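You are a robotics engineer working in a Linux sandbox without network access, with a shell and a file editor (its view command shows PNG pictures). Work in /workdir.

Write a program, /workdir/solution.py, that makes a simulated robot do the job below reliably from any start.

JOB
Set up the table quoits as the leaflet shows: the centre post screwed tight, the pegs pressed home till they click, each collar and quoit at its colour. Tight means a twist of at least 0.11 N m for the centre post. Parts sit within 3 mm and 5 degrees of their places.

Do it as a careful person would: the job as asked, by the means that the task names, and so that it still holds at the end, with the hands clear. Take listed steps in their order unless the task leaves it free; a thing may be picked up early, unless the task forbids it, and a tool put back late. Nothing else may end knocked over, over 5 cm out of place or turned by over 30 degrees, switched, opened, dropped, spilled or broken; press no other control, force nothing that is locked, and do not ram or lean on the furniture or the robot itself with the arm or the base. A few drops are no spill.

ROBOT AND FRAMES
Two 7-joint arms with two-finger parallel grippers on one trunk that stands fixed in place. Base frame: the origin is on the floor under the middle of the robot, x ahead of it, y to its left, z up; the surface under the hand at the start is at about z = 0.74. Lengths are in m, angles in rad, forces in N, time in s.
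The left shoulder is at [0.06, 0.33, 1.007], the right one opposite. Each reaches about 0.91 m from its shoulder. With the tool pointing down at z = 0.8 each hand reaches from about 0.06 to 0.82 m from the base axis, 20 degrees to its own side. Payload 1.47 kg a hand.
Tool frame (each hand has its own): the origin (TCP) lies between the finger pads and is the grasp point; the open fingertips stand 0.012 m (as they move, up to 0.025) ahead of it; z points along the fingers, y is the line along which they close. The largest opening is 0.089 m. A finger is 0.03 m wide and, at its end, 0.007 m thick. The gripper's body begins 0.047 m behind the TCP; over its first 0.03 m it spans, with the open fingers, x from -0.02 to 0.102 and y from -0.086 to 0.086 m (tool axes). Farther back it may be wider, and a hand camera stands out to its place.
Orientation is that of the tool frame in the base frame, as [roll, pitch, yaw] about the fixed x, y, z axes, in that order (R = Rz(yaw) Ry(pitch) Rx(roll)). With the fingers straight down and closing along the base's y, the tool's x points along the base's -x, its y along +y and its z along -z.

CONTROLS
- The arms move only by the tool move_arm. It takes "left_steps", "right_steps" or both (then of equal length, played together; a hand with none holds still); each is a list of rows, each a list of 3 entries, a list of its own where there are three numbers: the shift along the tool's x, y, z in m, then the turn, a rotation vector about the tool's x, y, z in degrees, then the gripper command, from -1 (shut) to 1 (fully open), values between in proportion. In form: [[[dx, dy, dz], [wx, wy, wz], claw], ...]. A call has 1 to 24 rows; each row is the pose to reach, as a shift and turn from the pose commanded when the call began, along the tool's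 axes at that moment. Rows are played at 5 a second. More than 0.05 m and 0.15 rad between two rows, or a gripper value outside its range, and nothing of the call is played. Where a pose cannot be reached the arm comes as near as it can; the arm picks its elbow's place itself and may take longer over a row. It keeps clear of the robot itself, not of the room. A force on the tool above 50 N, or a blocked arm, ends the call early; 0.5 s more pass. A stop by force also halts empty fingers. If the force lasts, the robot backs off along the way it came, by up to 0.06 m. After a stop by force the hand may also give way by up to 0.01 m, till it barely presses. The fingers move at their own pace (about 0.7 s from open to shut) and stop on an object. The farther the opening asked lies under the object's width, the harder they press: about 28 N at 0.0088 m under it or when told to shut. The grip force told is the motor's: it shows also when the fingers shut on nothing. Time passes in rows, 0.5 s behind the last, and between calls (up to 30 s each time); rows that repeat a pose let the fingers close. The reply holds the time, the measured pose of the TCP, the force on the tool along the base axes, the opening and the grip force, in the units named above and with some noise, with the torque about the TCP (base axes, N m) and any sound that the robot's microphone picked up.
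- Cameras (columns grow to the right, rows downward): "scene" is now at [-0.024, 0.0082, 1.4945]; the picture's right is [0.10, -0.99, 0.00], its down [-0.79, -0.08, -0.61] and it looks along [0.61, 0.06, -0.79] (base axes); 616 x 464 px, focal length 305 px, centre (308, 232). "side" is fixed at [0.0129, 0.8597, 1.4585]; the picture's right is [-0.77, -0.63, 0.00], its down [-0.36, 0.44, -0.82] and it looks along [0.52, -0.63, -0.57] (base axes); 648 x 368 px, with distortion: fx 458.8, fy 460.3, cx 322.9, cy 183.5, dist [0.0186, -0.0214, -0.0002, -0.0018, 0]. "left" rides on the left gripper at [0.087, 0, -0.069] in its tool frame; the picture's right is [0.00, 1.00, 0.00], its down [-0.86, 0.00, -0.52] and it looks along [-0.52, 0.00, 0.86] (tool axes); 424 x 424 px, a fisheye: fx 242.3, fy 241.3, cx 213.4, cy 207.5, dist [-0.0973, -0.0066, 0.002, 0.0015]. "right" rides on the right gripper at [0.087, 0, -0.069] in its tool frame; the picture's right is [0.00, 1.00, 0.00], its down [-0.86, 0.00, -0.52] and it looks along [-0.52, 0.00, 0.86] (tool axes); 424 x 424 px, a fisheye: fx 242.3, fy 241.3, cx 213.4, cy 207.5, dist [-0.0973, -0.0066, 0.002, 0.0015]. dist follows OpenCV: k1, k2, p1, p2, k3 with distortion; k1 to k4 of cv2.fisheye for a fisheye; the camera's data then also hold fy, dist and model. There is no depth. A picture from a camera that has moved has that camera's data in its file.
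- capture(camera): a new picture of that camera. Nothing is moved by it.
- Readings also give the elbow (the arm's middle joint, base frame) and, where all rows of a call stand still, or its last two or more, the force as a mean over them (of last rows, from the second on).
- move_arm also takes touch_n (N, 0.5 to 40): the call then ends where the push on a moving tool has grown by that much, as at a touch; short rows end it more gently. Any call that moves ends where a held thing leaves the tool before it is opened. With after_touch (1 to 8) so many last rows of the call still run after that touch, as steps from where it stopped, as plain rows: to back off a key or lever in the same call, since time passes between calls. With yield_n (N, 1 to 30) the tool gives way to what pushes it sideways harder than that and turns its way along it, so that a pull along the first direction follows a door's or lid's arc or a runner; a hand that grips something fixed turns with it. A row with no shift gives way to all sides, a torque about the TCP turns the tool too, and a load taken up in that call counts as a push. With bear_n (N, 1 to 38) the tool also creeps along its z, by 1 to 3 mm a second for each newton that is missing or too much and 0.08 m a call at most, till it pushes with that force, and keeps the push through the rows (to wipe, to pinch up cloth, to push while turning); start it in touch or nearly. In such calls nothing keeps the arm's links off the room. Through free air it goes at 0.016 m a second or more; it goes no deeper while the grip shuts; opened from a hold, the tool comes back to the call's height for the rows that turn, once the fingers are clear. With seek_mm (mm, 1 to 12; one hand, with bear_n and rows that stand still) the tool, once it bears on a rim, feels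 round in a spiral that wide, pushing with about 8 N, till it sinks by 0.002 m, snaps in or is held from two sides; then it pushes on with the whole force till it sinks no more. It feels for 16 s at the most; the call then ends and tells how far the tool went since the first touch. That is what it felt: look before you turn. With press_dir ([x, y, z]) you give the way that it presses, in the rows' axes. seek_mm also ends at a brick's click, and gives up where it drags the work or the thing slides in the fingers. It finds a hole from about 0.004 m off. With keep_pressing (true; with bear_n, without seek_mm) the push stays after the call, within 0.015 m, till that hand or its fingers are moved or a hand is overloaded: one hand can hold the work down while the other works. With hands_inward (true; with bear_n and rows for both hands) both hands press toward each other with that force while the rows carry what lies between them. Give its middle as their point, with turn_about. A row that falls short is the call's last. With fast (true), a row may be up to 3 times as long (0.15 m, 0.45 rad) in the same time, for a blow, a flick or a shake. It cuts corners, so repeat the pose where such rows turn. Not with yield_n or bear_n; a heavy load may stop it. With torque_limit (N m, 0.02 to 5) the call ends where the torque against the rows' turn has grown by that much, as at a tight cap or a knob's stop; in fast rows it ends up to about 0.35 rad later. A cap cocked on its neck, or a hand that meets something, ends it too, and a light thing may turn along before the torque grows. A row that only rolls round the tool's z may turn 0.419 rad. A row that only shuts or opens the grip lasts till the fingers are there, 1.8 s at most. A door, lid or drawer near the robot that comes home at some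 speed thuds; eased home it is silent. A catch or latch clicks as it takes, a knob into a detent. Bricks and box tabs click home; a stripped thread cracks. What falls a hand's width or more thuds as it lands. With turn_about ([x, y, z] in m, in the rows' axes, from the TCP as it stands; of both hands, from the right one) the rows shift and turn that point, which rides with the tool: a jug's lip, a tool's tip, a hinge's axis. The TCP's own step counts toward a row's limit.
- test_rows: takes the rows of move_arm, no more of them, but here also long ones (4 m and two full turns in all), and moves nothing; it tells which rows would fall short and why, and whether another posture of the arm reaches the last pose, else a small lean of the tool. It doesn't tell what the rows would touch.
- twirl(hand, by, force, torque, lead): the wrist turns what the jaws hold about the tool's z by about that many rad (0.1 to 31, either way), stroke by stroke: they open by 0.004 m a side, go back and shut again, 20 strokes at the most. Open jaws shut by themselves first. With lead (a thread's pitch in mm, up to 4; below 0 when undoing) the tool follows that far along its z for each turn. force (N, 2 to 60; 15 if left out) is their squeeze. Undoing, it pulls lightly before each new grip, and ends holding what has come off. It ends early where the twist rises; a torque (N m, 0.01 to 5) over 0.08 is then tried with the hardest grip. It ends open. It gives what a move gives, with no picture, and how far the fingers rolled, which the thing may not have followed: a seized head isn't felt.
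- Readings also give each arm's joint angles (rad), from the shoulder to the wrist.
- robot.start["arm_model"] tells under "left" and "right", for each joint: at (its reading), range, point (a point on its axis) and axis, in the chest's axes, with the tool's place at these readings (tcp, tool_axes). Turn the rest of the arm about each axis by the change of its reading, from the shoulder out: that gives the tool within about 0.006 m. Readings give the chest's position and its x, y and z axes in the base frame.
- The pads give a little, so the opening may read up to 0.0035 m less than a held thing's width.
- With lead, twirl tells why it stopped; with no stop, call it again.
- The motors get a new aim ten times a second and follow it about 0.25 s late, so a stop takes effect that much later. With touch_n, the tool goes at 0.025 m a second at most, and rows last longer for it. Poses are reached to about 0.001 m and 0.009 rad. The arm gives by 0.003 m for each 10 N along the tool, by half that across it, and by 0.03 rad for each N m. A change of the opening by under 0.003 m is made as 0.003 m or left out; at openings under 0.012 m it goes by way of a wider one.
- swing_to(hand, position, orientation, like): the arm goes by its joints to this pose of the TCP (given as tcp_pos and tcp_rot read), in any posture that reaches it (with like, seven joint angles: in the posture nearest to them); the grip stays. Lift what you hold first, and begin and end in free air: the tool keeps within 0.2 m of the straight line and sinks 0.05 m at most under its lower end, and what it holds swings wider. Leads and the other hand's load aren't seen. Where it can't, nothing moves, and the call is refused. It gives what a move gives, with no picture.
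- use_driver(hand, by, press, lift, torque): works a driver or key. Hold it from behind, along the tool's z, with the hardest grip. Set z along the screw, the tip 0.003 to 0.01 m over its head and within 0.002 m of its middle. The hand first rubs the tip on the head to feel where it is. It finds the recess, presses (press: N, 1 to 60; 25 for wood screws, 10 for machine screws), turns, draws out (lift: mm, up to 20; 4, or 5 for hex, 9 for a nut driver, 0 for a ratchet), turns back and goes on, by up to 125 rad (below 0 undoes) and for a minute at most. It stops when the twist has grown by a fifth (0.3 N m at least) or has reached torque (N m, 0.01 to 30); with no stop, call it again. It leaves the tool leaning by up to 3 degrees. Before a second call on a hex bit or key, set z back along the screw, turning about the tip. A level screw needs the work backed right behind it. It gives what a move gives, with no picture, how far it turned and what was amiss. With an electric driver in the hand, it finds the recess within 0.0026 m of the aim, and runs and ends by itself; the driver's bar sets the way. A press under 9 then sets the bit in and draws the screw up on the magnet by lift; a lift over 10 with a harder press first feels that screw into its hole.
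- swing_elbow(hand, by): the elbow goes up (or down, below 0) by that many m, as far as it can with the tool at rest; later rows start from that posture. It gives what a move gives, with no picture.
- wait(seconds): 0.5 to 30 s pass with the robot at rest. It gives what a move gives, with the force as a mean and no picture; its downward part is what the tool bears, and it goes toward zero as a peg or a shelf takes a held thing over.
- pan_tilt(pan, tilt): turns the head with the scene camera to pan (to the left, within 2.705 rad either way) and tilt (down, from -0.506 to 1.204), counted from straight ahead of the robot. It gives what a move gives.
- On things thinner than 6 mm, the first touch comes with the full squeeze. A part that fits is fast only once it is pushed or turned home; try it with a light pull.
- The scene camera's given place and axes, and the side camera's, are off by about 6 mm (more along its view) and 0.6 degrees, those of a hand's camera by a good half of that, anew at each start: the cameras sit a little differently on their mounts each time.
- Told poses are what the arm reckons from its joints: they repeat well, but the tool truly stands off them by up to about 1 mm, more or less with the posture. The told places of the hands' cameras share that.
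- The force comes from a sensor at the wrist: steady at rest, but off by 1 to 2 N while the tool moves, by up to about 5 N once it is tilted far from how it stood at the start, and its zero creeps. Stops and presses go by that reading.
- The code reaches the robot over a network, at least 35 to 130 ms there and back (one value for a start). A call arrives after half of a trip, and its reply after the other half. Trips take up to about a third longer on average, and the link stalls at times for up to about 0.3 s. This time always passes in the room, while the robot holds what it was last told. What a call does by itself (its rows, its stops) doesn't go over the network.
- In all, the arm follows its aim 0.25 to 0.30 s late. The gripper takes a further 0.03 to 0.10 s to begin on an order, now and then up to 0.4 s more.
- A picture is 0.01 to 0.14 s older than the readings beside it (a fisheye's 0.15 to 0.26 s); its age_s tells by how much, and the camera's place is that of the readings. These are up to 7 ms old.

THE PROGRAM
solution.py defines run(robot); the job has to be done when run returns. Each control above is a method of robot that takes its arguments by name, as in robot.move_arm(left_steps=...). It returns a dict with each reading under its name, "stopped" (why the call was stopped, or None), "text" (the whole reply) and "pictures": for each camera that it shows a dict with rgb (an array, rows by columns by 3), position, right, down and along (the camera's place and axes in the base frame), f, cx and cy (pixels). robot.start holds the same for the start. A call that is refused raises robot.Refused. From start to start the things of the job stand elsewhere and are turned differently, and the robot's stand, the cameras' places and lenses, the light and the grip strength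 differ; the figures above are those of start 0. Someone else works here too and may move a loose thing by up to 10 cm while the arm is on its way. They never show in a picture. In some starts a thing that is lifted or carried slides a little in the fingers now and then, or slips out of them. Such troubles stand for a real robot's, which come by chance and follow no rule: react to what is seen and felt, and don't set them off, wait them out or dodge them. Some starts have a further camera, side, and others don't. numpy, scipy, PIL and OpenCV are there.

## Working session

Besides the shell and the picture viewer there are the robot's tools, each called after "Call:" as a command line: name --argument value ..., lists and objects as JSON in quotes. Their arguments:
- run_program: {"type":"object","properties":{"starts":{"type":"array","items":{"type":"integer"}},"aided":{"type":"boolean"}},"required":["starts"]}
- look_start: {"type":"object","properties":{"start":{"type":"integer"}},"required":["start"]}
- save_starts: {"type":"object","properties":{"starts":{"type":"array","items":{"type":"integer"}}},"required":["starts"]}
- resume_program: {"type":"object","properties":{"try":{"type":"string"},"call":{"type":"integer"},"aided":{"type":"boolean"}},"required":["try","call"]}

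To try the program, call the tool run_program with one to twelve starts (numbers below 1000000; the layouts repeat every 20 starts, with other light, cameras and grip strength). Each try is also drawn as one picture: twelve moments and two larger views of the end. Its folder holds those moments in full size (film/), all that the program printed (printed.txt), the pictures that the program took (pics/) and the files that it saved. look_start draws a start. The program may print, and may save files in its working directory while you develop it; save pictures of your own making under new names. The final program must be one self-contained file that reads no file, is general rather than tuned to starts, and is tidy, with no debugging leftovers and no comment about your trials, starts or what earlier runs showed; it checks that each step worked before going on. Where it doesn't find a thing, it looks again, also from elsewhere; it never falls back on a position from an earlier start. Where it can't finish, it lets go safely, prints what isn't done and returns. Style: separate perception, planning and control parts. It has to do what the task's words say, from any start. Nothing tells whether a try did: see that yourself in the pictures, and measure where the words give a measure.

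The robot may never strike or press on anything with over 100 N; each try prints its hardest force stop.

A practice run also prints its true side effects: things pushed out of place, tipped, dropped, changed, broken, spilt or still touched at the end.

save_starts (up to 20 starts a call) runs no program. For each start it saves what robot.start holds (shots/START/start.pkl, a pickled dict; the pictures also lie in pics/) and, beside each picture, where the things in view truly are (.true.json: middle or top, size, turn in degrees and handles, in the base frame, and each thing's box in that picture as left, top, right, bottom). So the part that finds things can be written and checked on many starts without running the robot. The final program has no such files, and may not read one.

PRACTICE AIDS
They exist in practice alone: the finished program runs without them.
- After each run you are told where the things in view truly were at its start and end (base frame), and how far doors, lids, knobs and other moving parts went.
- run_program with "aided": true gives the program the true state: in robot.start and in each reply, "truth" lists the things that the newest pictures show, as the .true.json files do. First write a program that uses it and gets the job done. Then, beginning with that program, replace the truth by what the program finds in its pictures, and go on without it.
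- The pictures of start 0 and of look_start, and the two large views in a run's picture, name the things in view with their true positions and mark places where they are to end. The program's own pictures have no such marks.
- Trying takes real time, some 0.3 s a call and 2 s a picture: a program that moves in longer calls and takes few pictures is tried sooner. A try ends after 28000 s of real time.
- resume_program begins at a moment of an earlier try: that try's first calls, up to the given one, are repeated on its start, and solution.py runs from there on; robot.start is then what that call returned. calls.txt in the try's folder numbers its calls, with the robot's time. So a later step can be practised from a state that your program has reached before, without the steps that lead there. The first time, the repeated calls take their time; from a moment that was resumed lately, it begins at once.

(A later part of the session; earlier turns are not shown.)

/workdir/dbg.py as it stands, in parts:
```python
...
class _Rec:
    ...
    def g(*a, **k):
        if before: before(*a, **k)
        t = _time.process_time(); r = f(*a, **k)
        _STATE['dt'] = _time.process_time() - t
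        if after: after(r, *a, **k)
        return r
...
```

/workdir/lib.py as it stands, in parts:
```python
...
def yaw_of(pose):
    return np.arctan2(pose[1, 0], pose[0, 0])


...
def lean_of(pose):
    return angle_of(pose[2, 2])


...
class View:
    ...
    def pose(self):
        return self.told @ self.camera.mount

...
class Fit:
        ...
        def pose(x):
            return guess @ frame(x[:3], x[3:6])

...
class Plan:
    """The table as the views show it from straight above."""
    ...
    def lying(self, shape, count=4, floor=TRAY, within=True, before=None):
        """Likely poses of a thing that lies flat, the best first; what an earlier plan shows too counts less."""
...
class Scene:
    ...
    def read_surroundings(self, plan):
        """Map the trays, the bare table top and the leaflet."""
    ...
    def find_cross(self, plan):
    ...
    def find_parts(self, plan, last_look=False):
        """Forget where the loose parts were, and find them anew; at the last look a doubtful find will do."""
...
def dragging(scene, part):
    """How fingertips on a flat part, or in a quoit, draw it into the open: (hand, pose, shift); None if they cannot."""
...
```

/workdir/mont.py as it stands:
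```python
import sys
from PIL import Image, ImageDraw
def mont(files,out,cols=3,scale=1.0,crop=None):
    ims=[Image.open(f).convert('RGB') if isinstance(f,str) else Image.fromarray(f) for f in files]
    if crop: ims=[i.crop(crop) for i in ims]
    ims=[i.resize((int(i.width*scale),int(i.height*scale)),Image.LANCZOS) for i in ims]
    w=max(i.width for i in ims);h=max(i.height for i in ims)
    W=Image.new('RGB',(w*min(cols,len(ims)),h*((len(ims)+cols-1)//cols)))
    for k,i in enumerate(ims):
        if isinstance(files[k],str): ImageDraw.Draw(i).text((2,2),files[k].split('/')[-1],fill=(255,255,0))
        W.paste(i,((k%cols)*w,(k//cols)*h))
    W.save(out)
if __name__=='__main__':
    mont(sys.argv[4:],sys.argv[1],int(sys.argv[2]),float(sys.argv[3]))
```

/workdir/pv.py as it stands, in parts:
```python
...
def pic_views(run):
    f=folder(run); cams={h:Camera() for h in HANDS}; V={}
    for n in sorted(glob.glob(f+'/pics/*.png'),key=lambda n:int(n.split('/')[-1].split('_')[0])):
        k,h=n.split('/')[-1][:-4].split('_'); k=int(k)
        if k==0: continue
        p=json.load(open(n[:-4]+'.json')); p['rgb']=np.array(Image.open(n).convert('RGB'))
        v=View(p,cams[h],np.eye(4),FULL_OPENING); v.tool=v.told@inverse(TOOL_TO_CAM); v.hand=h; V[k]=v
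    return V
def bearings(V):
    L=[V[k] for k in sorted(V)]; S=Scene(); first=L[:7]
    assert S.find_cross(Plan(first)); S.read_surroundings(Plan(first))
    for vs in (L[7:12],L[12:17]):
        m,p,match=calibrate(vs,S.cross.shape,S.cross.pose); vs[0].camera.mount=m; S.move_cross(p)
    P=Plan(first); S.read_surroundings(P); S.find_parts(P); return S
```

View /workdir/runs/056_start158/film.png

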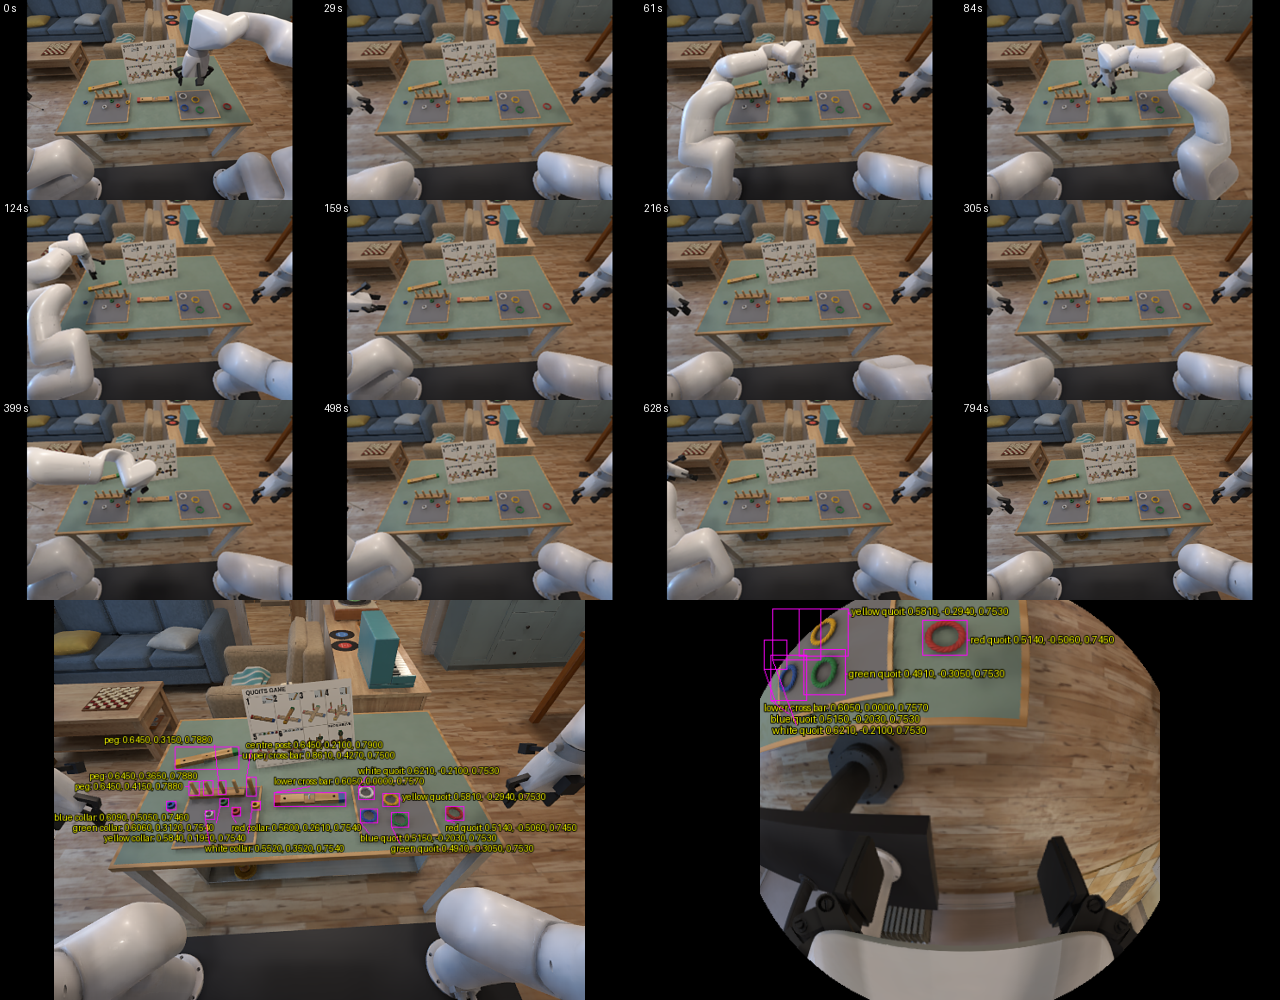

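```bash
cd /workdir; ls runs/056_start158 runs/056_start158/film; ls runs/056_start158/pics | wc -l; cut -c1-170 runs/056_start158/calls.txt | sed -n 55,125p
```

```text
runs/056_start158:
calls.txt
film
film.png
pics
printed.txt
solution.py

runs/056_start158/film:
00_0s.png
01_29s.png
02_61s.png
03_84s.png
04_124s.png
05_159s.png
06_216s.png
07_305s.png
08_399s.png
09_498s.png
10_628s.png
11_794s.png
224
55 132.5 s capture
56 134.1 s move_arm
57 135.1 s move_arm
58 136.5 s move_arm
59 140.3 s move_arm
60 143.9 s move_arm
61 144.0 s capture
62 148.8 s move_arm
63 148.9 s capture
64 153.1 s move_arm
65 156.3 s move_arm
66 156.4 s capture
67 158.8 s move_arm
68 158.8 s capture
69 161.5 s move_arm
70 161.5 s capture
71 167.0 s move_arm
72 167.0 s capture
73 169.5 s move_arm
74 169.5 s capture
75 190.6 s move_arm
76 190.7 s capture
77 192.2 s move_arm
78 194.0 s move_arm
79 194.1 s capture
80 195.9 s move_arm
81 199.8 s move_arm
82 203.3 s swing_to
83 206.9 s move_arm
84 206.9 s capture
85 211.8 s move_arm
86 211.8 s capture
87 216.1 s move_arm
88 217.6 s swing_to
89 220.8 s move_arm
90 220.9 s capture
91 223.6 s move_arm
92 223.7 s capture
93 226.4 s move_arm
94 226.4 s capture
95 231.9 s move_arm
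96 231.9 s capture
97 234.4 s move_arm
98 234.4 s capture
99 255.3 s move_arm
100 258.9 s move_arm
101 259.0 s capture
102 263.8 s move_arm
103 263.9 s capture
104 268.1 s move_arm
105 271.3 s move_arm
106 271.4 s capture
107 273.8 s move_arm
108 273.8 s capture
109 276.5 s move_arm
110 276.5 s capture
111 282.0 s move_arm
112 282.0 s capture
113 284.4 s move_arm
114 284.5 s capture
115 305.3 s move_arm
116 308.9 s move_arm
117 309.0 s capture
118 313.8 s move_arm
119 313.9 s capture
120 318.1 s move_arm
121 319.7 s swing_to
122 322.9 s move_arm
123 323.0 s capture
124 325.4 s move_arm
125 325.5 s capture
```

View /workdir/runs/056_start158/film/08_399s.png

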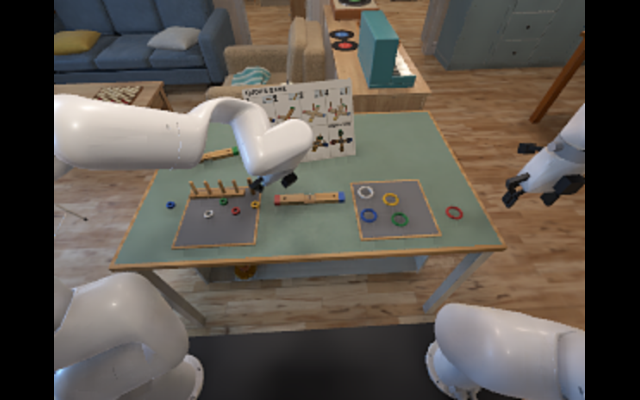

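```bash
cd /workdir; cat src/30_scene.py; sed -n 1,110p src/10_shapes.py; cat pv.py; cut -c1-170 runs/056_start158/calls.txt | sed -n 126,175p | tr '\n' ';'
```

```text
# ----------------------------------------------------------------------------
# Perception: what is where
# ----------------------------------------------------------------------------

class Part:
    """A part of the kit, with its seat in the frame of the cross and the part that must be there before it."""

    def __init__(self, name, shape, seat=None, base=None):
        self.name, self.shape, self.seat, self.base = name, shape, seat, base
        self.pose = None
        self.held = False
        self.seated = False
        self.fast = False          # screwed tight or pressed home
        self.trust = 1.0           # in the find that gave the pose
        self.placings = 0
        self.views = []            # the views that show it where it now is
        self.missed = []           # the hand's poses at grasps that failed

    @property
    def spheres(self):
        return carried(self.pose, self.shape.spheres)


def on_deck(colour, shape, sunk=0.0):
    return frame((*SEATS[colour], Bar.height / 2 + shape.height / 2 - sunk))


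class Scene:
    def __init__(self):
        self.cross = Part("lower bar", Cross(LOWER_BAR, None))
        self.upper = Part("upper bar", UPPER_BAR, np.eye(4))
        self.post = Part("centre post", POST, on_deck("white", POST), self.upper)
        self.pegs = [Part("peg for " + colour, PEG, on_deck(colour, PEG, TENON), self.post)
                     for colour in SEATS if colour != "white"]
        self.collars = [Part(colour + " collar", Collar(colour), on_deck(colour, Collar), stick)
                        for colour, stick in zip(SEATS, [*self.pegs, self.post])]
        self.quoits = [Part(colour + " quoit", Quoit(colour), on_deck(colour, Quoit), collar)
                       for colour, collar in zip(SEATS, self.collars)]
        self.parts = [self.upper, self.post, *self.pegs, *self.collars, *self.quoits]
        self.leaflet = NO_SPHERES
        self.rack = NO_SPHERES
        self.pin = NO_SPHERES          # on which the post stands in its tray
        self.trays = np.zeros(Plan.size, bool)
        self.bare = np.zeros(Plan.size, bool)
        self.first_views = []      # the table before anything was moved
        self.mirages = []          # the poses from which a part could not be fetched

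    def loose(self, parts=None):
        return [part for part in parts or self.parts if not part.seated and not part.held]

    def target(self, part):
        return self.cross.pose @ part.seat

    def spheres(self, *left_out):
        """Everything known that stands on the table or is held, but for the parts named."""
        parts = [part for part in [self.cross, *self.parts] if part.pose is not None and part not in left_out]
        return np.vstack([self.leaflet, self.rack, self.pin] + [part.spheres for part in parts])

    def hiding(self, *left_out):
        """The spheres that may hide a thing from a camera above the table."""
        return self.spheres(*left_out)[len(self.leaflet):]

    def floor(self, points):
        """The height of what a thing would lie on at each point: the table, a tray, the cross or the rack."""
        heights = np.where(self.trays[Plan.index(points)], TRAY, TABLE)
        for top, spheres in ((DECK, self.cross.spheres), (RACK, self.rack)):
            apart = np.linalg.norm(np.asarray(points)[:, None, :2] - spheres[:, :2], axis=2)
            heights[(apart < 0.0052).any(1)] = top
        return heights

    def is_bare(self, points):
        return self.bare[Plan.index(points)].all()

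    def move_cross(self, pose):
        self.cross.pose = shifted(pose, (DECK - Bar.height / 2 - pose[2, 3]) * UP)
        for part in self.parts:
            if part.seated:
                part.pose = self.target(part)

    def book(self, part, seated):
        """Note that a part is at its seat, or that it is not."""
        if seated or part.seated:
            part.pose, part.views = self.target(part) if seated else None, []
        part.seated = seated
        self.cross.shape = Cross(LOWER_BAR, UPPER_BAR if self.upper.seated else None)

    def read_surroundings(self, plan):
        """Map the trays, the bare table top and the leaflet."""
        self.bare = plan.bare
        self.trays = np.zeros(Plan.size, bool)
        for patch in plan.trays:
            self.trays |= plan.filled(cv2.boxPoints(cv2.minAreaRect(patch.astype(np.float32))), 0.009)
        if plan.leaflet is not None:
            hull = cv2.convexHull(plan.leaflet.astype(np.float32))[:, 0]
            corners = np.column_stack([hull, np.full(len(hull), TABLE)])
            # Its foot is the line of support, facing the robot, along which the outline runs longest.
            feet = []
            for yaw in np.radians(np.arange(-35, 36)):
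                local = apply(frame(turn=-yaw * UP), corners)
                front = local[local[:, 0] < local[:, 0].min() + 0.012]
                feet.append((np.ptp(front[:, 1]) - 5 * np.ptp(front[:, 0]), yaw, front))
            _, yaw, front = max(feet, key=lambda foot: foot[0])
            sheet = grid([0], front[:, 1].mean() + np.arange(-0.23, 0.24, 0.02), np.arange(0, 0.3, 0.02))
            sheet[:, 0] = 0.3 * sheet[:, 2] + front[:, 0].min() + 0.012
            self.leaflet = balls(apply(frame(TABLE * UP, yaw * UP), sheet), 0.012)

    def track_cross(self, views, reach=8):
        """Update the cross from views that show it about where it was."""
        spheres = self.hiding(self.cross, *[self.upper] * self.upper.seated)
        fit = Fit(self.cross.shape, self.cross.pose, views, flat(0.01, 0.05, 0.0003), spheres, reach)
        if fit.match < 0.5 or fit.confirmed < 40:
            return False
        self.move_cross(fit.pose)
        return True

    def find_cross(self, plan):
        known = self.cross.pose
        for guess in plan.lying(self.cross.shape):
            self.move_cross(guess)
            if self.track_cross(nearest_views(plan.views, guess, 1), reach=10):
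                return True
        self.cross.pose = known
        if known is not None:
            self.move_cross(known)
        return False

    def check_seat(self, part, views, slack=0.0):
        """Book a part as at its seat or not, if the views tell. One that lies just beside it keeps its pose."""
        ring = isinstance(part.shape, (Collar, Quoit))
        if isinstance(part.shape, Stick):
            spread, aside, above = flat(0.002, 0, 0.005, 0.05), 0.0045, TENON
        elif isinstance(part.shape, Bar):
            spread, aside, above = flat(0.003, 0.02, 0.003, 0.04), 0.003, 0.003
        else:
            # A quoit has play round its collar; it is laid again while there is hope of doing better.
            limit = min(0.003, 0.0017 + 0.0004 * part.placings) if isinstance(part.shape, Quoit) else 0.003
            spread, aside, above = flat(0.004), limit, 0.003
        target, spheres = self.target(part), self.hiding(part, self.cross, self.upper)
        fit = Fit(part.shape, target, views, spread, spheres, 7)
        off = (fit.pose - target)[:3, 3]
        if fit.expected < 25:
            return
        # Wood shows poorly on wood, so it takes clear evidence to change the belief about a stick.
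        needed = 0.65 if isinstance(part.shape, Stick) and not part.seated else 0.47
        if fit.match > needed or ring and fit.match > 0.3 and colour_share(part.shape, fit.pose, views, spheres) > 0.85:
            in_place = np.hypot(*off[:2]) < aside + slack and abs(off[2]) < above + slack
            self.book(part, bool(in_place and lean_of(fit.pose) < 0.14))
            if isinstance(part.shape, Quoit) and not part.seated:
                part.pose, part.views = fit.pose, views
        elif not ring or colour_share(part.shape, target, views, spheres) < 0.6:
            self.book(part, False)

    def review(self, views, slack=0.0):
        """Check which parts are at their seats. What has been made fast or built upon stays there."""
        for part in self.parts:
            settled = part.fast or any(other.seated for other in self.parts if other.base is part)
            if not part.held and not settled and (part.base is None or part.base.seated):
                self.check_seat(part, nearest_views(views, self.target(part), 3), slack)

    def _fit_lying(self, shape, guess, views, spheres, reach):
        long = isinstance(shape, (Bar, Fallen))
        spread = np.array([0.01, 0.01, 0.005, 0.15, 0.04, 0.05]) if isinstance(shape, Bar) else \
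            np.array([0.008, 0.008, 0.005, 0, 0.1, 0.2]) if long else flat(0.008, 0, 0.005, 0.15)
        fit = Fit(shape, guess, views, spread, spheres, reach)
        if lean_of(fit.pose) > 0.2 and lean_of(guess) > 0.1:
            return fit
        # Most things lie level; on even ground it takes strong evidence to think otherwise, the more so on wood.
        floors = self.floor(carried(fit.pose, shape.spheres))
        underside = fit.pose[2, 3] - shape.height / 2
        even = np.ptp(floors) == 0 and floors[0] - 0.01 < underside < max(floors[0], TRAY) + 0.008
        height = floors[0] if even else min((TABLE, TRAY, DECK, RACK), key=lambda floor: abs(floor - underside))
        level = frame((*fit.pose[:2, 3], height + shape.height / 2), yaw_of(fit.pose) * UP)
        lying = Fit(shape, level, views, flat(0.008, spread[5]), spheres, 4)
        evidence = 0.04 if not even else 0.15 if height <= TRAY else 0.3
        return lying if lying.match > fit.match - evidence else fit

    def fit_loose(self, part, guess, views, reach=8):
        """Fit a loose part; None where the views do not bear it out."""
        spheres = self.hiding(part)
        if is_on_side(guess):
            level = guess @ inverse(ON_SIDE)
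            fits = [self._fit_lying(Fallen(part.shape), level @ frame(turn=yaw * UP), views, spheres, reach)
                    for yaw in ((0, np.pi) if isinstance(part.shape, Stick) else (0,))]
            fit = max(fits, key=lambda fit: fit.match)
            fit.pose = fit.pose @ ON_SIDE
        elif isinstance(part.shape, Stick):
            fit = Fit(part.shape, guess, views, flat(0.008, 0, 0.0005, 0.004), spheres, reach)
        else:
            fit = self._fit_lying(part.shape, guess, views, spheres, reach)
        plausible = TABLE < fit.pose[2, 3] < DECK + 0.04 and abs(lean_of(fit.pose) - lean_of(guess)) < 0.8
        # Against its rack a peg shows little more than its top, which will do if it is just where expected.
        confirmed = isinstance(part.shape, Stick) and not is_on_side(guess) and distance(fit.pose, guess) < 0.004
        return fit if plausible and fit.match >= (0.25 if confirmed else 0.5) else None

    def trust(self, fit):
        """The merit of a fit, less for each time that a part could not be fetched from there."""
        return fit.merit - 0.12 * sum(distance(fit.pose, pose) < 0.02 for pose in self.mirages)

    def best_fit(self, part, guesses, views):
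        """The most trusted fit from some guesses, or the first that is good enough."""
        best = None
        for guess in guesses:
            fit = self.fit_loose(part, guess, nearest_views(views, guess, 4 if isinstance(part.shape, Stick) else 2), 9)
            if fit and not is_buried(carried(fit.pose, part.shape.spheres), self.cross.spheres):
                best = max(best or fit, fit, key=self.trust)
                if self.trust(best) > 0.7:
                    break
        return best

    def track(self, part, view):
        """Update a loose part from a new view; False where that shows it to be no longer about where it was."""
        alone = self.fit_loose(part, part.pose, [view])
        if alone is None:
            return view.sees(part.spheres[:, :3], self.hiding(part)).mean() < 0.3
        joint = self.fit_loose(part, alone.pose, nearest_views(part.views, part.pose, 2) + [view], reach=4)
        agreed = joint and distance(joint.pose, alone.pose) < 0.004 and joint.match > 0.8 * alone.match
        part.pose, part.views = (joint.pose, joint.views) if agreed else (alone.pose, alone.views)
        return True

    def find_flat(self, part, plan):
        """Find a bar or a ring that lies flat."""
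        fit = self.best_fit(part, plan.lying(part.shape, 6), plan.views)
        if fit and fit.merit > 0.45:
            part.pose, part.views, part.trust = fit.pose, fit.views, self.trust(fit)

    def find_fallen(self, part, plan, last_look):
        """Find a stick or a collar on its side. Rims and trims look alike, but they show in the first views too."""
        shape, before, spheres, found = Fallen(part.shape), Plan(self.first_views), self.hiding(part), []
        guesses = plan.lying(shape, 10, TABLE + 0.002, ~plan.near(self.cross.spheres, 0.008), before)
        guesses += plan.lying(shape, 10, DECK, plan.near(self.cross.spheres, 0.004), before)
        guesses += plan.lying(shape, 5, RACK, plan.near(self.rack, 0.008), before)
        for guess in guesses:
            fit = self.fit_loose(part, guess @ ON_SIDE, nearest_views(plan.views, guess, 3), 9)
            if fit and not is_buried(carried(fit.pose, part.shape.spheres), spheres):
                earlier = Fit(shape, fit.pose @ inverse(ON_SIDE), nearest_views(before.views, guess, 3),
                              flat(0.002, 0.02), reach=3)
                contrast = relief(part.shape, fit.pose, nearest_views(plan.views, guess, 4), spheres)
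                fit.merit -= 0.3 * earlier.match + 0.15 * ramp(contrast, 0.32, 0.17)
                if self.trust(fit) > 0.55 or last_look and fit.merit > 0.36:
                    found.append(fit)
        fit = max(found, key=self.trust, default=None)
        if fit and (part.pose is None or self.trust(fit) > part.trust):
            part.pose, part.views, part.trust = fit.pose, fit.views, self.trust(fit)

    def footings(self, shape, place):
        """The heights at which the foot of an upright stick may be; one that was dropped can stand on the rack."""
        floor = self.floor([place])[0]
        if not len(self.rack):
            return [RACK - TENON if shape is PEG else floor]
        if not len(around(self.rack, place, 0.008)):
            return [floor]
        return [RACK - TENON, RACK] if shape is PEG else [RACK]

    def find_standing(self, plan):
        """Find the sticks that stand off the cross; the nearest peg gets the first seat."""
        wanted = self.loose([self.post, *self.pegs])
        found = []
        for place in plan.standing(~plan.near(self.cross.spheres, 0.025)):
            for shape, part in {part.shape: part for part in wanted}.items():
                for foot in self.footings(shape, place):
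                    guess = frame((*place, foot + shape.height / 2))
                    guesses = [guess] + [shifted(guess, by) for by in circle(0.005, count=4)]
                    fit = self.best_fit(part, guesses, plan.views)
                    if fit and (fit.merit > 0.6 or self.trust(fit) > 0.5):
                        found.append((shape, fit))
        kept = []
        for shape, fit in sorted(found, key=lambda entry: -self.trust(entry[1])):
            room = sum(part.shape is shape for part in wanted) - sum(kind is shape for kind, _ in kept)
            if room and all(distance(fit.pose, other.pose) > 0.02 for _, other in kept):
                kept.append((shape, fit))
        for shape, fit in sorted(kept, key=lambda entry: distance(entry[1].pose, self.cross.pose)):
            part = next(part for part in wanted if part.shape is shape and part.pose is None)
            part.pose, part.views = fit.pose, fit.views

    def find_holders(self):
        """Place the pin and the rack by the post and the pegs, while these still stand there."""
        if self.post.pose is not None and not len(self.pin):
            self.pin = balls(grid(*self.post.pose[:2, 3:], TRAY + np.array([0.003, 0.007, 0.011])), 0.0035)
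        row = np.array([peg.pose[:3, 3] for peg in self.loose(self.pegs) if peg.pose is not None])
        if len(row) == len(self.pegs):
            along = np.linalg.svd(row - row.mean(0))[2][0]
            rack = frame((*row.mean(0)[:2], RACK - 0.004), np.arctan2(along[1], along[0]) * UP)
            top = grid(np.linspace(-0.096, 0.096, 28), np.linspace(-0.011, 0.011, 4), [0])
            self.rack = carried(rack, balls(top, 0.004))

    def find_parts(self, plan, last_look=False):
        """Forget where the loose parts were, and find them anew; at the last look a doubtful find will do."""
        for part in self.loose():
            part.pose, part.views, part.trust = None, [], 1.0
        if self.loose([self.post, *self.pegs]):
            self.find_standing(plan)
            self.find_holders()
        for part in self.loose([self.upper, *self.collars, *self.quoits]):
            self.find_flat(part, plan)
        for part in self.loose([self.post, *self.pegs, *self.collars]):
            if self.first_views and (part.pose is None or part.trust < 0.65):
                self.find_fallen(part, plan, last_look)
        self.first_views = self.first_views or list(plan.views)


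def is_buried(own, others):
    """Whether a thing would lie inside or under others; all are given as spheres."""
    inside = np.linalg.norm(own[:, None, :2] - others[:, :2], axis=2) < others[:, 3] + 0.004
    return (inside & (own[:, 2:3] < others[:, 2] + others[:, 3] + 0.004)).any(1).mean() > 0.3


def nearest_views(views, pose, count):
    """The views that show a place best."""
    points = pose[:3, 3] + circle(0.02, count=8)
    return sorted(views, key=lambda view: distance(view.pose, pose) / (view.sees(points).mean() + 0.01))[:count]

# ----------------------------------------------------------------------------
# Perception: the shapes of the parts
# ----------------------------------------------------------------------------
# A shape gives the edges that an eye at some place sees of it, as a list of
# (colour on the inner side, points, tangents, outward directions); spheres that
# fill it; and a stencil of (colour, weight, points) to find it by from above.

def outline(vertices, eye, spacing):
    """Points, tangents and outward directions on the outline of a convex solid."""
    axis = unit(np.clip(eye, vertices.min(0), vertices.max(0)) - eye)
    across = unit(np.cross(axis, (0.31, 0.57, 0.76)))
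    rays = vertices - eye
    flat = rays @ np.column_stack([across, np.cross(axis, across)]) / np.maximum(rays @ axis, 1e-6)[:, None]
    corners = vertices[cv2.convexHull(flat.astype(np.float32), returnPoints=False).ravel()]
    sides = np.roll(corners, -1, axis=0) - corners
    ends = np.cumsum(np.linalg.norm(sides, axis=1))
    along = np.arange(spacing / 2, ends[-1], spacing)
    which = np.searchsorted(ends, along)
    tangents = unit(sides[which])
    points = corners[which] + sides[which] - tangents * (ends[which] - along)[:, None]
    return points, tangents, points - vertices.mean(0)


def rim(colour, radius, centre, outward, count):
    spokes = circle(1.0, count=count)
    return colour, centre + radius * spokes, np.cross(UP, spokes), outward * spokes


def chosen(colour, edge, keep):
    return (colour, *(values[keep] for values in edge))


def turned_edges(edges, pose, eye):
    return [(colour, apply(pose, points), tangents @ pose[:3, :3].T, outward @ pose[:3, :3].T)
            for colour, points, tangents, outward in edges(apply(inverse(pose), eye))]


class Bar:
    """A cross bar about its middle, with the first colour at its +x end."""
    half = np.array([0.128, 0.018, 0.01])
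    paint_from = 0.106
    width = 0.036
    height = 0.02
    yaws = np.radians(np.arange(0, 360, 4))

    def __init__(self, front, back, holes):
        self.ends = ((front, 1), (back, -1))
        self.holes = holes
        self.spheres = balls(grid(np.linspace(-0.124, 0.124, 36), np.linspace(-0.014, 0.014, 5), [0.006]), 0.004)
        along = np.r_[-0.1:-0.025:0.008, 0.028:0.101:0.008]
        self.stencil = [("wood", 0.5, grid(along, (-0.012, 0, 0.012))),
                        ("wood", -0.4, grid(along, (-0.032, 0.032)))]
        self.stencil += [(colour, 0.25, grid(side * np.array([0.111, 0.117, 0.123]), (-0.012, 0, 0.012)))
                         for colour, side in self.ends]

    def edges(self, eye):
        edge = outline(grid(*zip(-self.half, self.half)), eye, 0.003)
        x = edge[0][:, 0]
        found = [chosen("wood", edge, (abs(x) > 0.026) & (abs(x) < self.paint_from - 0.004))]
        for colour, side in self.ends:
            found.append(chosen(colour, edge, side * x > self.paint_from + 0.003))
            line = grid([side * self.paint_from], np.linspace(-0.014, 0.014, 8), [self.half[2]])
            found.append((colour, line, np.tile((0, 1.0, 0), (8, 1)), np.tile((-side, 0, 0.0), (8, 1))))
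        return found + [rim("light", radius, (x, 0, self.half[2]), -1, 16) for x, radius in self.holes]


class Cross:
    """Both bars joined, in the frame of the upper one."""
    height = Bar.height
    yaws = Bar.yaws
    lower_in_upper = frame(turn=(0, 0, -np.pi / 2))

    def __init__(self, lower, upper):
        self.bars = [(lower, self.lower_in_upper)] + ([(upper, np.eye(4))] if upper else [])
        self.spheres = np.vstack([carried(pose, bar.spheres) for bar, pose in self.bars])
        self.stencil = [(colour, weight / len(self.bars), points @ pose[:2, :2].T)
                        for bar, pose in self.bars for colour, weight, points in bar.stencil]

    def edges(self, eye):
        return [edge for bar, pose in self.bars for edge in turned_edges(bar.edges, pose, eye)]


class Stick:
    """A peg or the post about its middle, with its tapered end at +z."""
    colour = "round wood"

    def __init__(self, radius, height, taper, tenon):
        self.width, self.height, self.tenon = 2 * radius, height, tenon
        top, foot = height / 2, -height / 2
        self.shoulder = foot + tenon
        self.shaft = np.vstack([circle(radius, foot + tenon), circle(radius, top - taper),
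                                circle(radius - 0.001, top - 0.43 * taper), circle(radius - 0.0033, top)])
        self.tip = np.vstack([circle(0.0038, foot), circle(0.0048, foot + 0.0015), circle(0.0048, foot + tenon)])
        self.spheres = balls(grid([0], [0], np.linspace(foot + radius, top - radius, 12)), radius)

    def edges(self, eye):
        """Those of the shaft; the tenon of an upright peg is mostly in a hole."""
        shaft = outline(self.shaft, eye, 0.0015)
        return [chosen(self.colour, shaft, (shaft[0][:, 2] > self.shoulder + 0.001) | (not self.tenon))]

    def fallen_edges(self, eye):
        tip = outline(self.tip, eye, 0.001)
        to_shoulder = (self.shoulder - eye[2]) / (tip[0][:, 2:] - eye[2] + 1e-9)
        clear = np.linalg.norm((eye + to_shoulder * (tip[0] - eye))[:, :2], axis=1) > self.width / 2 + 0.001
        return self.edges(eye) + [chosen(self.colour, tip, clear & (tip[0][:, 2] < self.shoulder - 0.001))]


class Collar:
    width = 0.0285
"""views from the pictures of a run without a log"""
from dev import *
TOOL_TO_CAM=frame(CAMERA_AT); _a=unit(CAMERA_ALONG); TOOL_TO_CAM[:3,:3]=np.column_stack([(0,1,0),np.cross(_a,(0,1,0)),_a])
def pic_views(run):
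    f=folder(run); cams={h:Camera() for h in HANDS}; V={}
    for n in sorted(glob.glob(f+'/pics/*.png'),key=lambda n:int(n.split('/')[-1].split('_')[0])):
        k,h=n.split('/')[-1][:-4].split('_'); k=int(k)
        if k==0: continue
        p=json.load(open(n[:-4]+'.json')); p['rgb']=np.array(Image.open(n).convert('RGB'))
        v=View(p,cams[h],np.eye(4),FULL_OPENING); v.tool=v.told@inverse(TOOL_TO_CAM); v.hand=h; V[k]=v
    return V
def bearings(V):
    L=[V[k] for k in sorted(V)]; S=Scene(); first=L[:7]
    assert S.find_cross(Plan(first)); S.read_surroundings(Plan(first))
    for vs in (L[7:12],L[12:17]):
        m,p,match=calibrate(vs,S.cross.shape,S.cross.pose); vs[0].camera.mount=m; S.move_cross(p)
    P=Plan(first); S.read_surroundings(P); S.find_parts(P); return S
126 328.1 s move_arm;127 328.2 s capture;128 333.6 s move_arm;129 333.7 s capture;130 336.1 s move_arm;131 336.2 s capture;132 357.6 s move_arm;133 359.5 s move_arm;134 360.4 s move_arm;135 362.2 s move_arm;136 366.4 s move_arm;137 370.1 s swing_to;138 373.7 s move_arm;139 373.7 s capture;140 378.6 s move_arm;141 378.6 s capture;142 382.9 s move_arm;143 386.1 s move_arm;144 386.1 s capture;145 388.6 s move_arm;146 388.6 s capture;147 391.4 s move_arm;148 391.5 s capture;149 396.9 s move_arm;150 397.0 s capture;151 399.4 s move_arm;152 399.5 s capture;153 420.4 s move_arm;154 424.1 s move_arm;155 424.1 s capture;156 428.9 s move_arm;157 429.0 s capture;158 433.2 s move_arm;159 434.8 s swing_to;160 438.0 s move_arm;161 438.1 s capture;162 440.5 s move_arm;163 440.6 s capture;164 443.2 s move_arm;165 443.2 s capture;166 448.7 s move_arm;167 448.7 s capture;168 451.1 s move_arm;169 451.2 s capture;170 471.9 s move_arm;171 475.1 s move_arm;172 475.1 s capture;173 478.0 s move_arm;174 478.0 s capture;175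 482.2 s move_arm;
```

```bash
cd /workdir; cat > /tmp/r158.py <<'EOF'
import sys; sys.path.insert(0,'/workdir')
from pv import *
import pickle
V=pic_views('056_start158'); S=bearings(V); K=sorted(V)
print(K[:70])
def show(p): return None if p.pose is None else (p.pose[:3,3].round(3), round(np.degrees(yaw_of(p.pose))), round(np.degrees(lean_of(p.pose))), round(p.trust,2))
print('first',show(S.upper))
EOF
python3 /tmp/r158.py; sed -n 1,54p runs/056_start158/calls.txt | tr '\n' ';'; sed -n 1,30p dev.py
```

```text
1 5.4 s move_arm;2 7.4 s move_arm;3 12.8 s move_arm;4 14.8 s move_arm;5 16.6 s swing_to;6 20.2 s move_arm;7 20.2 s capture;8 25.1 s move_arm;9 25.1 s capture;10 29.4 s move_arm;11 32.6 s move_arm;12 32.6 s capture;13 35.1 s move_arm;14 35.1 s capture;15 37.8 s move_arm;16 37.8 s capture;17 43.2 s move_arm;18 43.3 s capture;19 45.7 s move_arm;20 45.8 s capture;21 53.6 s move_arm;22 53.7 s capture;23 56.9 s move_arm;24 57.0 s capture;25 60.6 s move_arm;26 60.6 s capture;27 64.9 s move_arm;28 64.9 s capture;29 68.0 s move_arm;30 68.0 s capture;31 73.8 s move_arm;32 75.4 s move_arm;33 79.2 s swing_to;34 84.4 s move_arm;35 84.5 s capture;36 87.7 s move_arm;37 87.8 s capture;38 91.4 s move_arm;39 91.4 s capture;40 95.7 s move_arm;41 95.7 s capture;42 98.8 s move_arm;43 98.8 s capture;44 116.3 s move_arm;45 118.5 s swing_to;46 122.3 s move_arm;47 122.3 s capture;48 123.8 s move_arm;49 125.7 s move_arm;50 125.7 s capture;51 127.3 s move_arm;52 129.5 s move_arm;53 131.1 s move_arm;54 132.5 s move_arm;import pickle, json, glob, time, sys
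import numpy as np, cv2
from PIL import Image
from replay import *
from mont import mont
np.set_printoptions(precision=4,suppress=True,linewidth=200)
def draw(view,items=(),scale=2,spheres=NO_SPHERES,crop=None,centre=None,marks=True):
    im=cv2.resize(np.clip(view.rgb*150,0,255).astype(np.uint8),None,fx=scale,fy=scale,interpolation=cv2.INTER_CUBIC)
    allp=[]
    for shape,pose in items:
        for g in shape.edges(apply(inverse(pose),view.pose[:3,3])):
            if not len(g[1]): continue
            X=apply(pose,g[1]); s=view.sees(X,spheres)
            for uv,k in zip(view.project(X),s):
                if marks: cv2.circle(im,tuple(int(round(v)) for v in (uv+.5)*scale-.5),1,(255,0,255) if k else (90,90,255),-1)
                allp.append(uv)
        if marks:
            e=Edges(view,shape,pose,2,spheres)
            for uv in e.targets: cv2.circle(im,tuple(int(round(v)) for v in (uv+.5)*scale-.5),1,(0,255,0),-1)
    if crop:
        c=(np.clip(np.mean(allp,0) if centre is None else view.project(np.array(centre)),crop,424-crop)*scale).astype(int); r=int(crop*scale); im=im[c[1]-r:c[1]+r,c[0]-r:c[0]+r]
    return im
def ps(T): return '%s yaw %.1f lean %.1f'%(T[:3,3],np.degrees(yaw_of(T)),np.degrees(lean_of(T)))
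def gray(a): return np.repeat(np.clip(a*255,0,255).astype(np.uint8)[...,None],3,2)
def top(a): return np.ascontiguousarray(a[::-1,::-1])
def run_views(n):
    """views of a run with calibrated cameras"""
    j=replay(n,45); V=views(n,{h:j.arms[h].camera for h in HANDS}); return j,V
import re
def calibrated(n):Traceback (most recent call last):
  File "/tmp/r158.py", line 4, in <module>
    V=pic_views('056_start158'); S=bearings(V); K=sorted(V)
  File "/workdir/pv.py", line 5, in pic_views
    f=folder(run); cams={h:Camera() for h in HANDS}; V={}
  File "/workdir/replay.py", line 7, in folder
    def folder(n): return glob.glob('/workdir/runs/'+(n.replace('_','_start').rjust(0) if isinstance(n,str) and '_' in n else '%03d_*'%int(n)))[0]
                          ~~~~~~~~~~~~~~~~~~~~~~~~~~~~~~~~~~~~~~~~~~~~~~~~~~~~~~~~~~~~~~~~~~~~~~~~~~~~~~~~~~~~~~~~~~~~~~~~~~~~~~~~~~~~~~~~~~~~~^^^
IndexError: list index out of range
```

```bash
cd /workdir; cat > /tmp/r158.py <<'EOF'
import sys; sys.path.insert(0,'/workdir')
from pv import *
import pickle
V=pic_views('056_158'); S=bearings(V); K=sorted(V)
print(K[:70])
def show(p): return None if p.pose is None else (p.pose[:3,3].round(3), round(np.degrees(yaw_of(p.pose))), round(np.degrees(lean_of(p.pose))), round(p.trust,2))
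print('first',show(S.upper))
for a,b in ((55,74),(83,98),(101,114),(117,131),(139,152)):
    vs=[V[k] for k in K if a<=k<=b]; vs=vs[-7:]
    P=Plan(vs); S.find_cross(P); S.read_surroundings(P); S.find_parts(P)
    print(a,b,len(vs),show(S.upper), 'drag', dragging(S,S.upper) if S.upper.pose is not None else None)
    print('   guesses',[(g[:2,3].round(2),round(np.degrees(yaw_of(g)))) for g in P.lying(S.upper.shape,6)])
    pickle.dump(S,open('/tmp/S158_%d.pkl'%a,'wb'))
    if a>55: S.mirages.append(S.upper.pose)
EOF
python3 /tmp/r158.py
```

```text
[10, 12, 16, 19, 21, 24, 26, 29, 31, 34, 36, 39, 47, 49, 52, 54, 57, 62, 66, 72, 79, 82, 85, 88, 90, 92, 95, 98, 101, 107, 109, 114, 116, 118, 121, 123, 127, 129, 133, 135, 137, 139, 141, 145, 147, 152, 154, 156, 158, 160, 169, 172, 175, 177, 179, 181, 184, 188, 190, 194, 196, 199, 201, 203, 207, 209, 211, 213, 215, 220]
first (array([0.771, 0.392, 0.75 ]), -75, 0, np.float64(0.9))
55 74 4 None drag None
   guesses [(array([0.77, 0.39]), -76), (array([0.6 , 0.01]), 88), (array([0.6 , 0.07]), -84), (array([0.64, 0.32]), 92), (array([ 0.6 , -0.02]), -92), (array([0.6 , 0.03]), 88)]
83 98 6 (array([0.769, 0.395, 0.75 ]), -75, 0, np.float64(0.99)) drag ('left', array([[ 0.9703,  0.    ,  0.2419,  0.7625],
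       [ 0.    , -1.    ,  0.    ,  0.3952],
       [ 0.2419,  0.    , -0.9703,  0.7841],
       [ 0.    ,  0.    ,  0.    ,  1.    ]]), array([-0.045,  0.   ,  0.   ]))
   guesses [(array([0.77, 0.4 ]), -76), (array([0.6, 0. ]), 92), (array([0.67, 0.41]), -124), (array([0.76, 0.42]), 104), (array([0.78, 0.37]), -76), (array([0.6 , 0.08]), -84)]
101 114 4 None drag None
   guesses [(array([0.85, 0.43]), -76), (array([0.6 , 0.07]), -84), (array([0.65, 0.32]), -88), (array([ 0.6, -0. ]), 88), (array([0.65, 0.3 ]), 92), (array([0.84, 0.45]), 104)]Traceback (most recent call last):
  File "/tmp/r158.py", line 10, in <module>
    P=Plan(vs); S.find_cross(P); S.read_surroundings(P); S.find_parts(P)
                                                         ~~~~~~~~~~~~^^^
  File "/workdir/dbg.py", line 2221, in g
    t = _time.process_time(); r = f(*a, **k)
                                  ~^^^^^^^^^
  File "/workdir/dbg.py", line 997, in find_parts
    self.find_standing(plan)
    ~~~~~~~~~~~~~~~~~~^^^^^^
  File "/workdir/dbg.py", line 969, in find_standing
    fit = self.best_fit(part, guesses, plan.views)
  File "/workdir/dbg.py", line 911, in best_fit
    best = max(best or fit, fit, key=self.trust)
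  File "/workdir/dbg.py", line 903, in trust
    return fit.merit - 0.12 * sum(distance(fit.pose, pose) < 0.02 for pose in self.mirages)
                              ~~~^^^^^^^^^^^^^^^^^^^^^^^^^^^^^^^^^^^^^^^^^^^^^^^^^^^^^^^^^^
  File "/workdir/dbg.py", line 903, in <genexpr>
    return fit.merit - 0.12 * sum(distance(fit.pose, pose) < 0.02 for pose in self.mirages)
                                  ~~~~~~~~^^^^^^^^^^^^^^^^
  File "/workdir/dbg.py", line 94, in distance
    return np.linalg.norm(a[:3, 3] - b[:3, 3])
                                     ~^^^^^^^
TypeError: 'NoneType' object is not subscriptable
```

```bash
cd /workdir; cat > /tmp/r158.py <<'EOF'
import sys; sys.path.insert(0,'/workdir')
from pv import *
import pickle
V=pic_views('056_158'); S=bearings(V); L=[V[k] for k in sorted(V)]
def show(p): return None if p.pose is None else (p.pose[:3,3].round(3), round(np.degrees(yaw_of(p.pose))), round(np.degrees(lean_of(p.pose))), round(p.trust,2))
print('first',show(S.upper))
for a in (20,29,36,43,50,57):
    vs=L[a:a+7]
    P=Plan(vs); S.find_cross(P); S.read_surroundings(P); S.find_parts(P)
    d=dragging(S,S.upper) if S.upper.pose is not None else None
    print(a,show(S.upper), 'drag', d and (d[0],d[1][:3,3],np.degrees(lean_of(d[1])),d[2]))
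    pickle.dump(S,open('/tmp/S158_%d.pkl'%a,'wb'))
    if S.upper.pose is not None: S.mirages.append(S.upper.pose)
EOF
python3 /tmp/r158.py
```

```text
first (array([0.771, 0.392, 0.75 ]), -75, 0, np.float64(0.9))
20 (array([0.77 , 0.395, 0.75 ]), -74, 0, np.float64(0.91)) drag ('left', array([0.7658, 0.3954, 0.7842]), np.float64(172.0), array([-0.045,  0.   ,  0.   ]))
29 (array([0.861, 0.426, 0.75 ]), -74, 0, np.float64(0.91)) drag None
36 (array([0.861, 0.426, 0.75 ]), -74, 0, np.float64(0.81)) drag None
43 (array([0.861, 0.426, 0.75 ]), -74, 0, np.float64(0.68)) drag ('left', array([0.8541, 0.4304, 0.7804]), np.float64(138.0), array([0.045, 0.   , 0.   ]))
50 (array([0.862, 0.426, 0.75 ]), -74, 0, np.float64(0.57)) drag None
57 (array([0.862, 0.426, 0.75 ]), -74, 0, np.float64(0.46)) drag None
```

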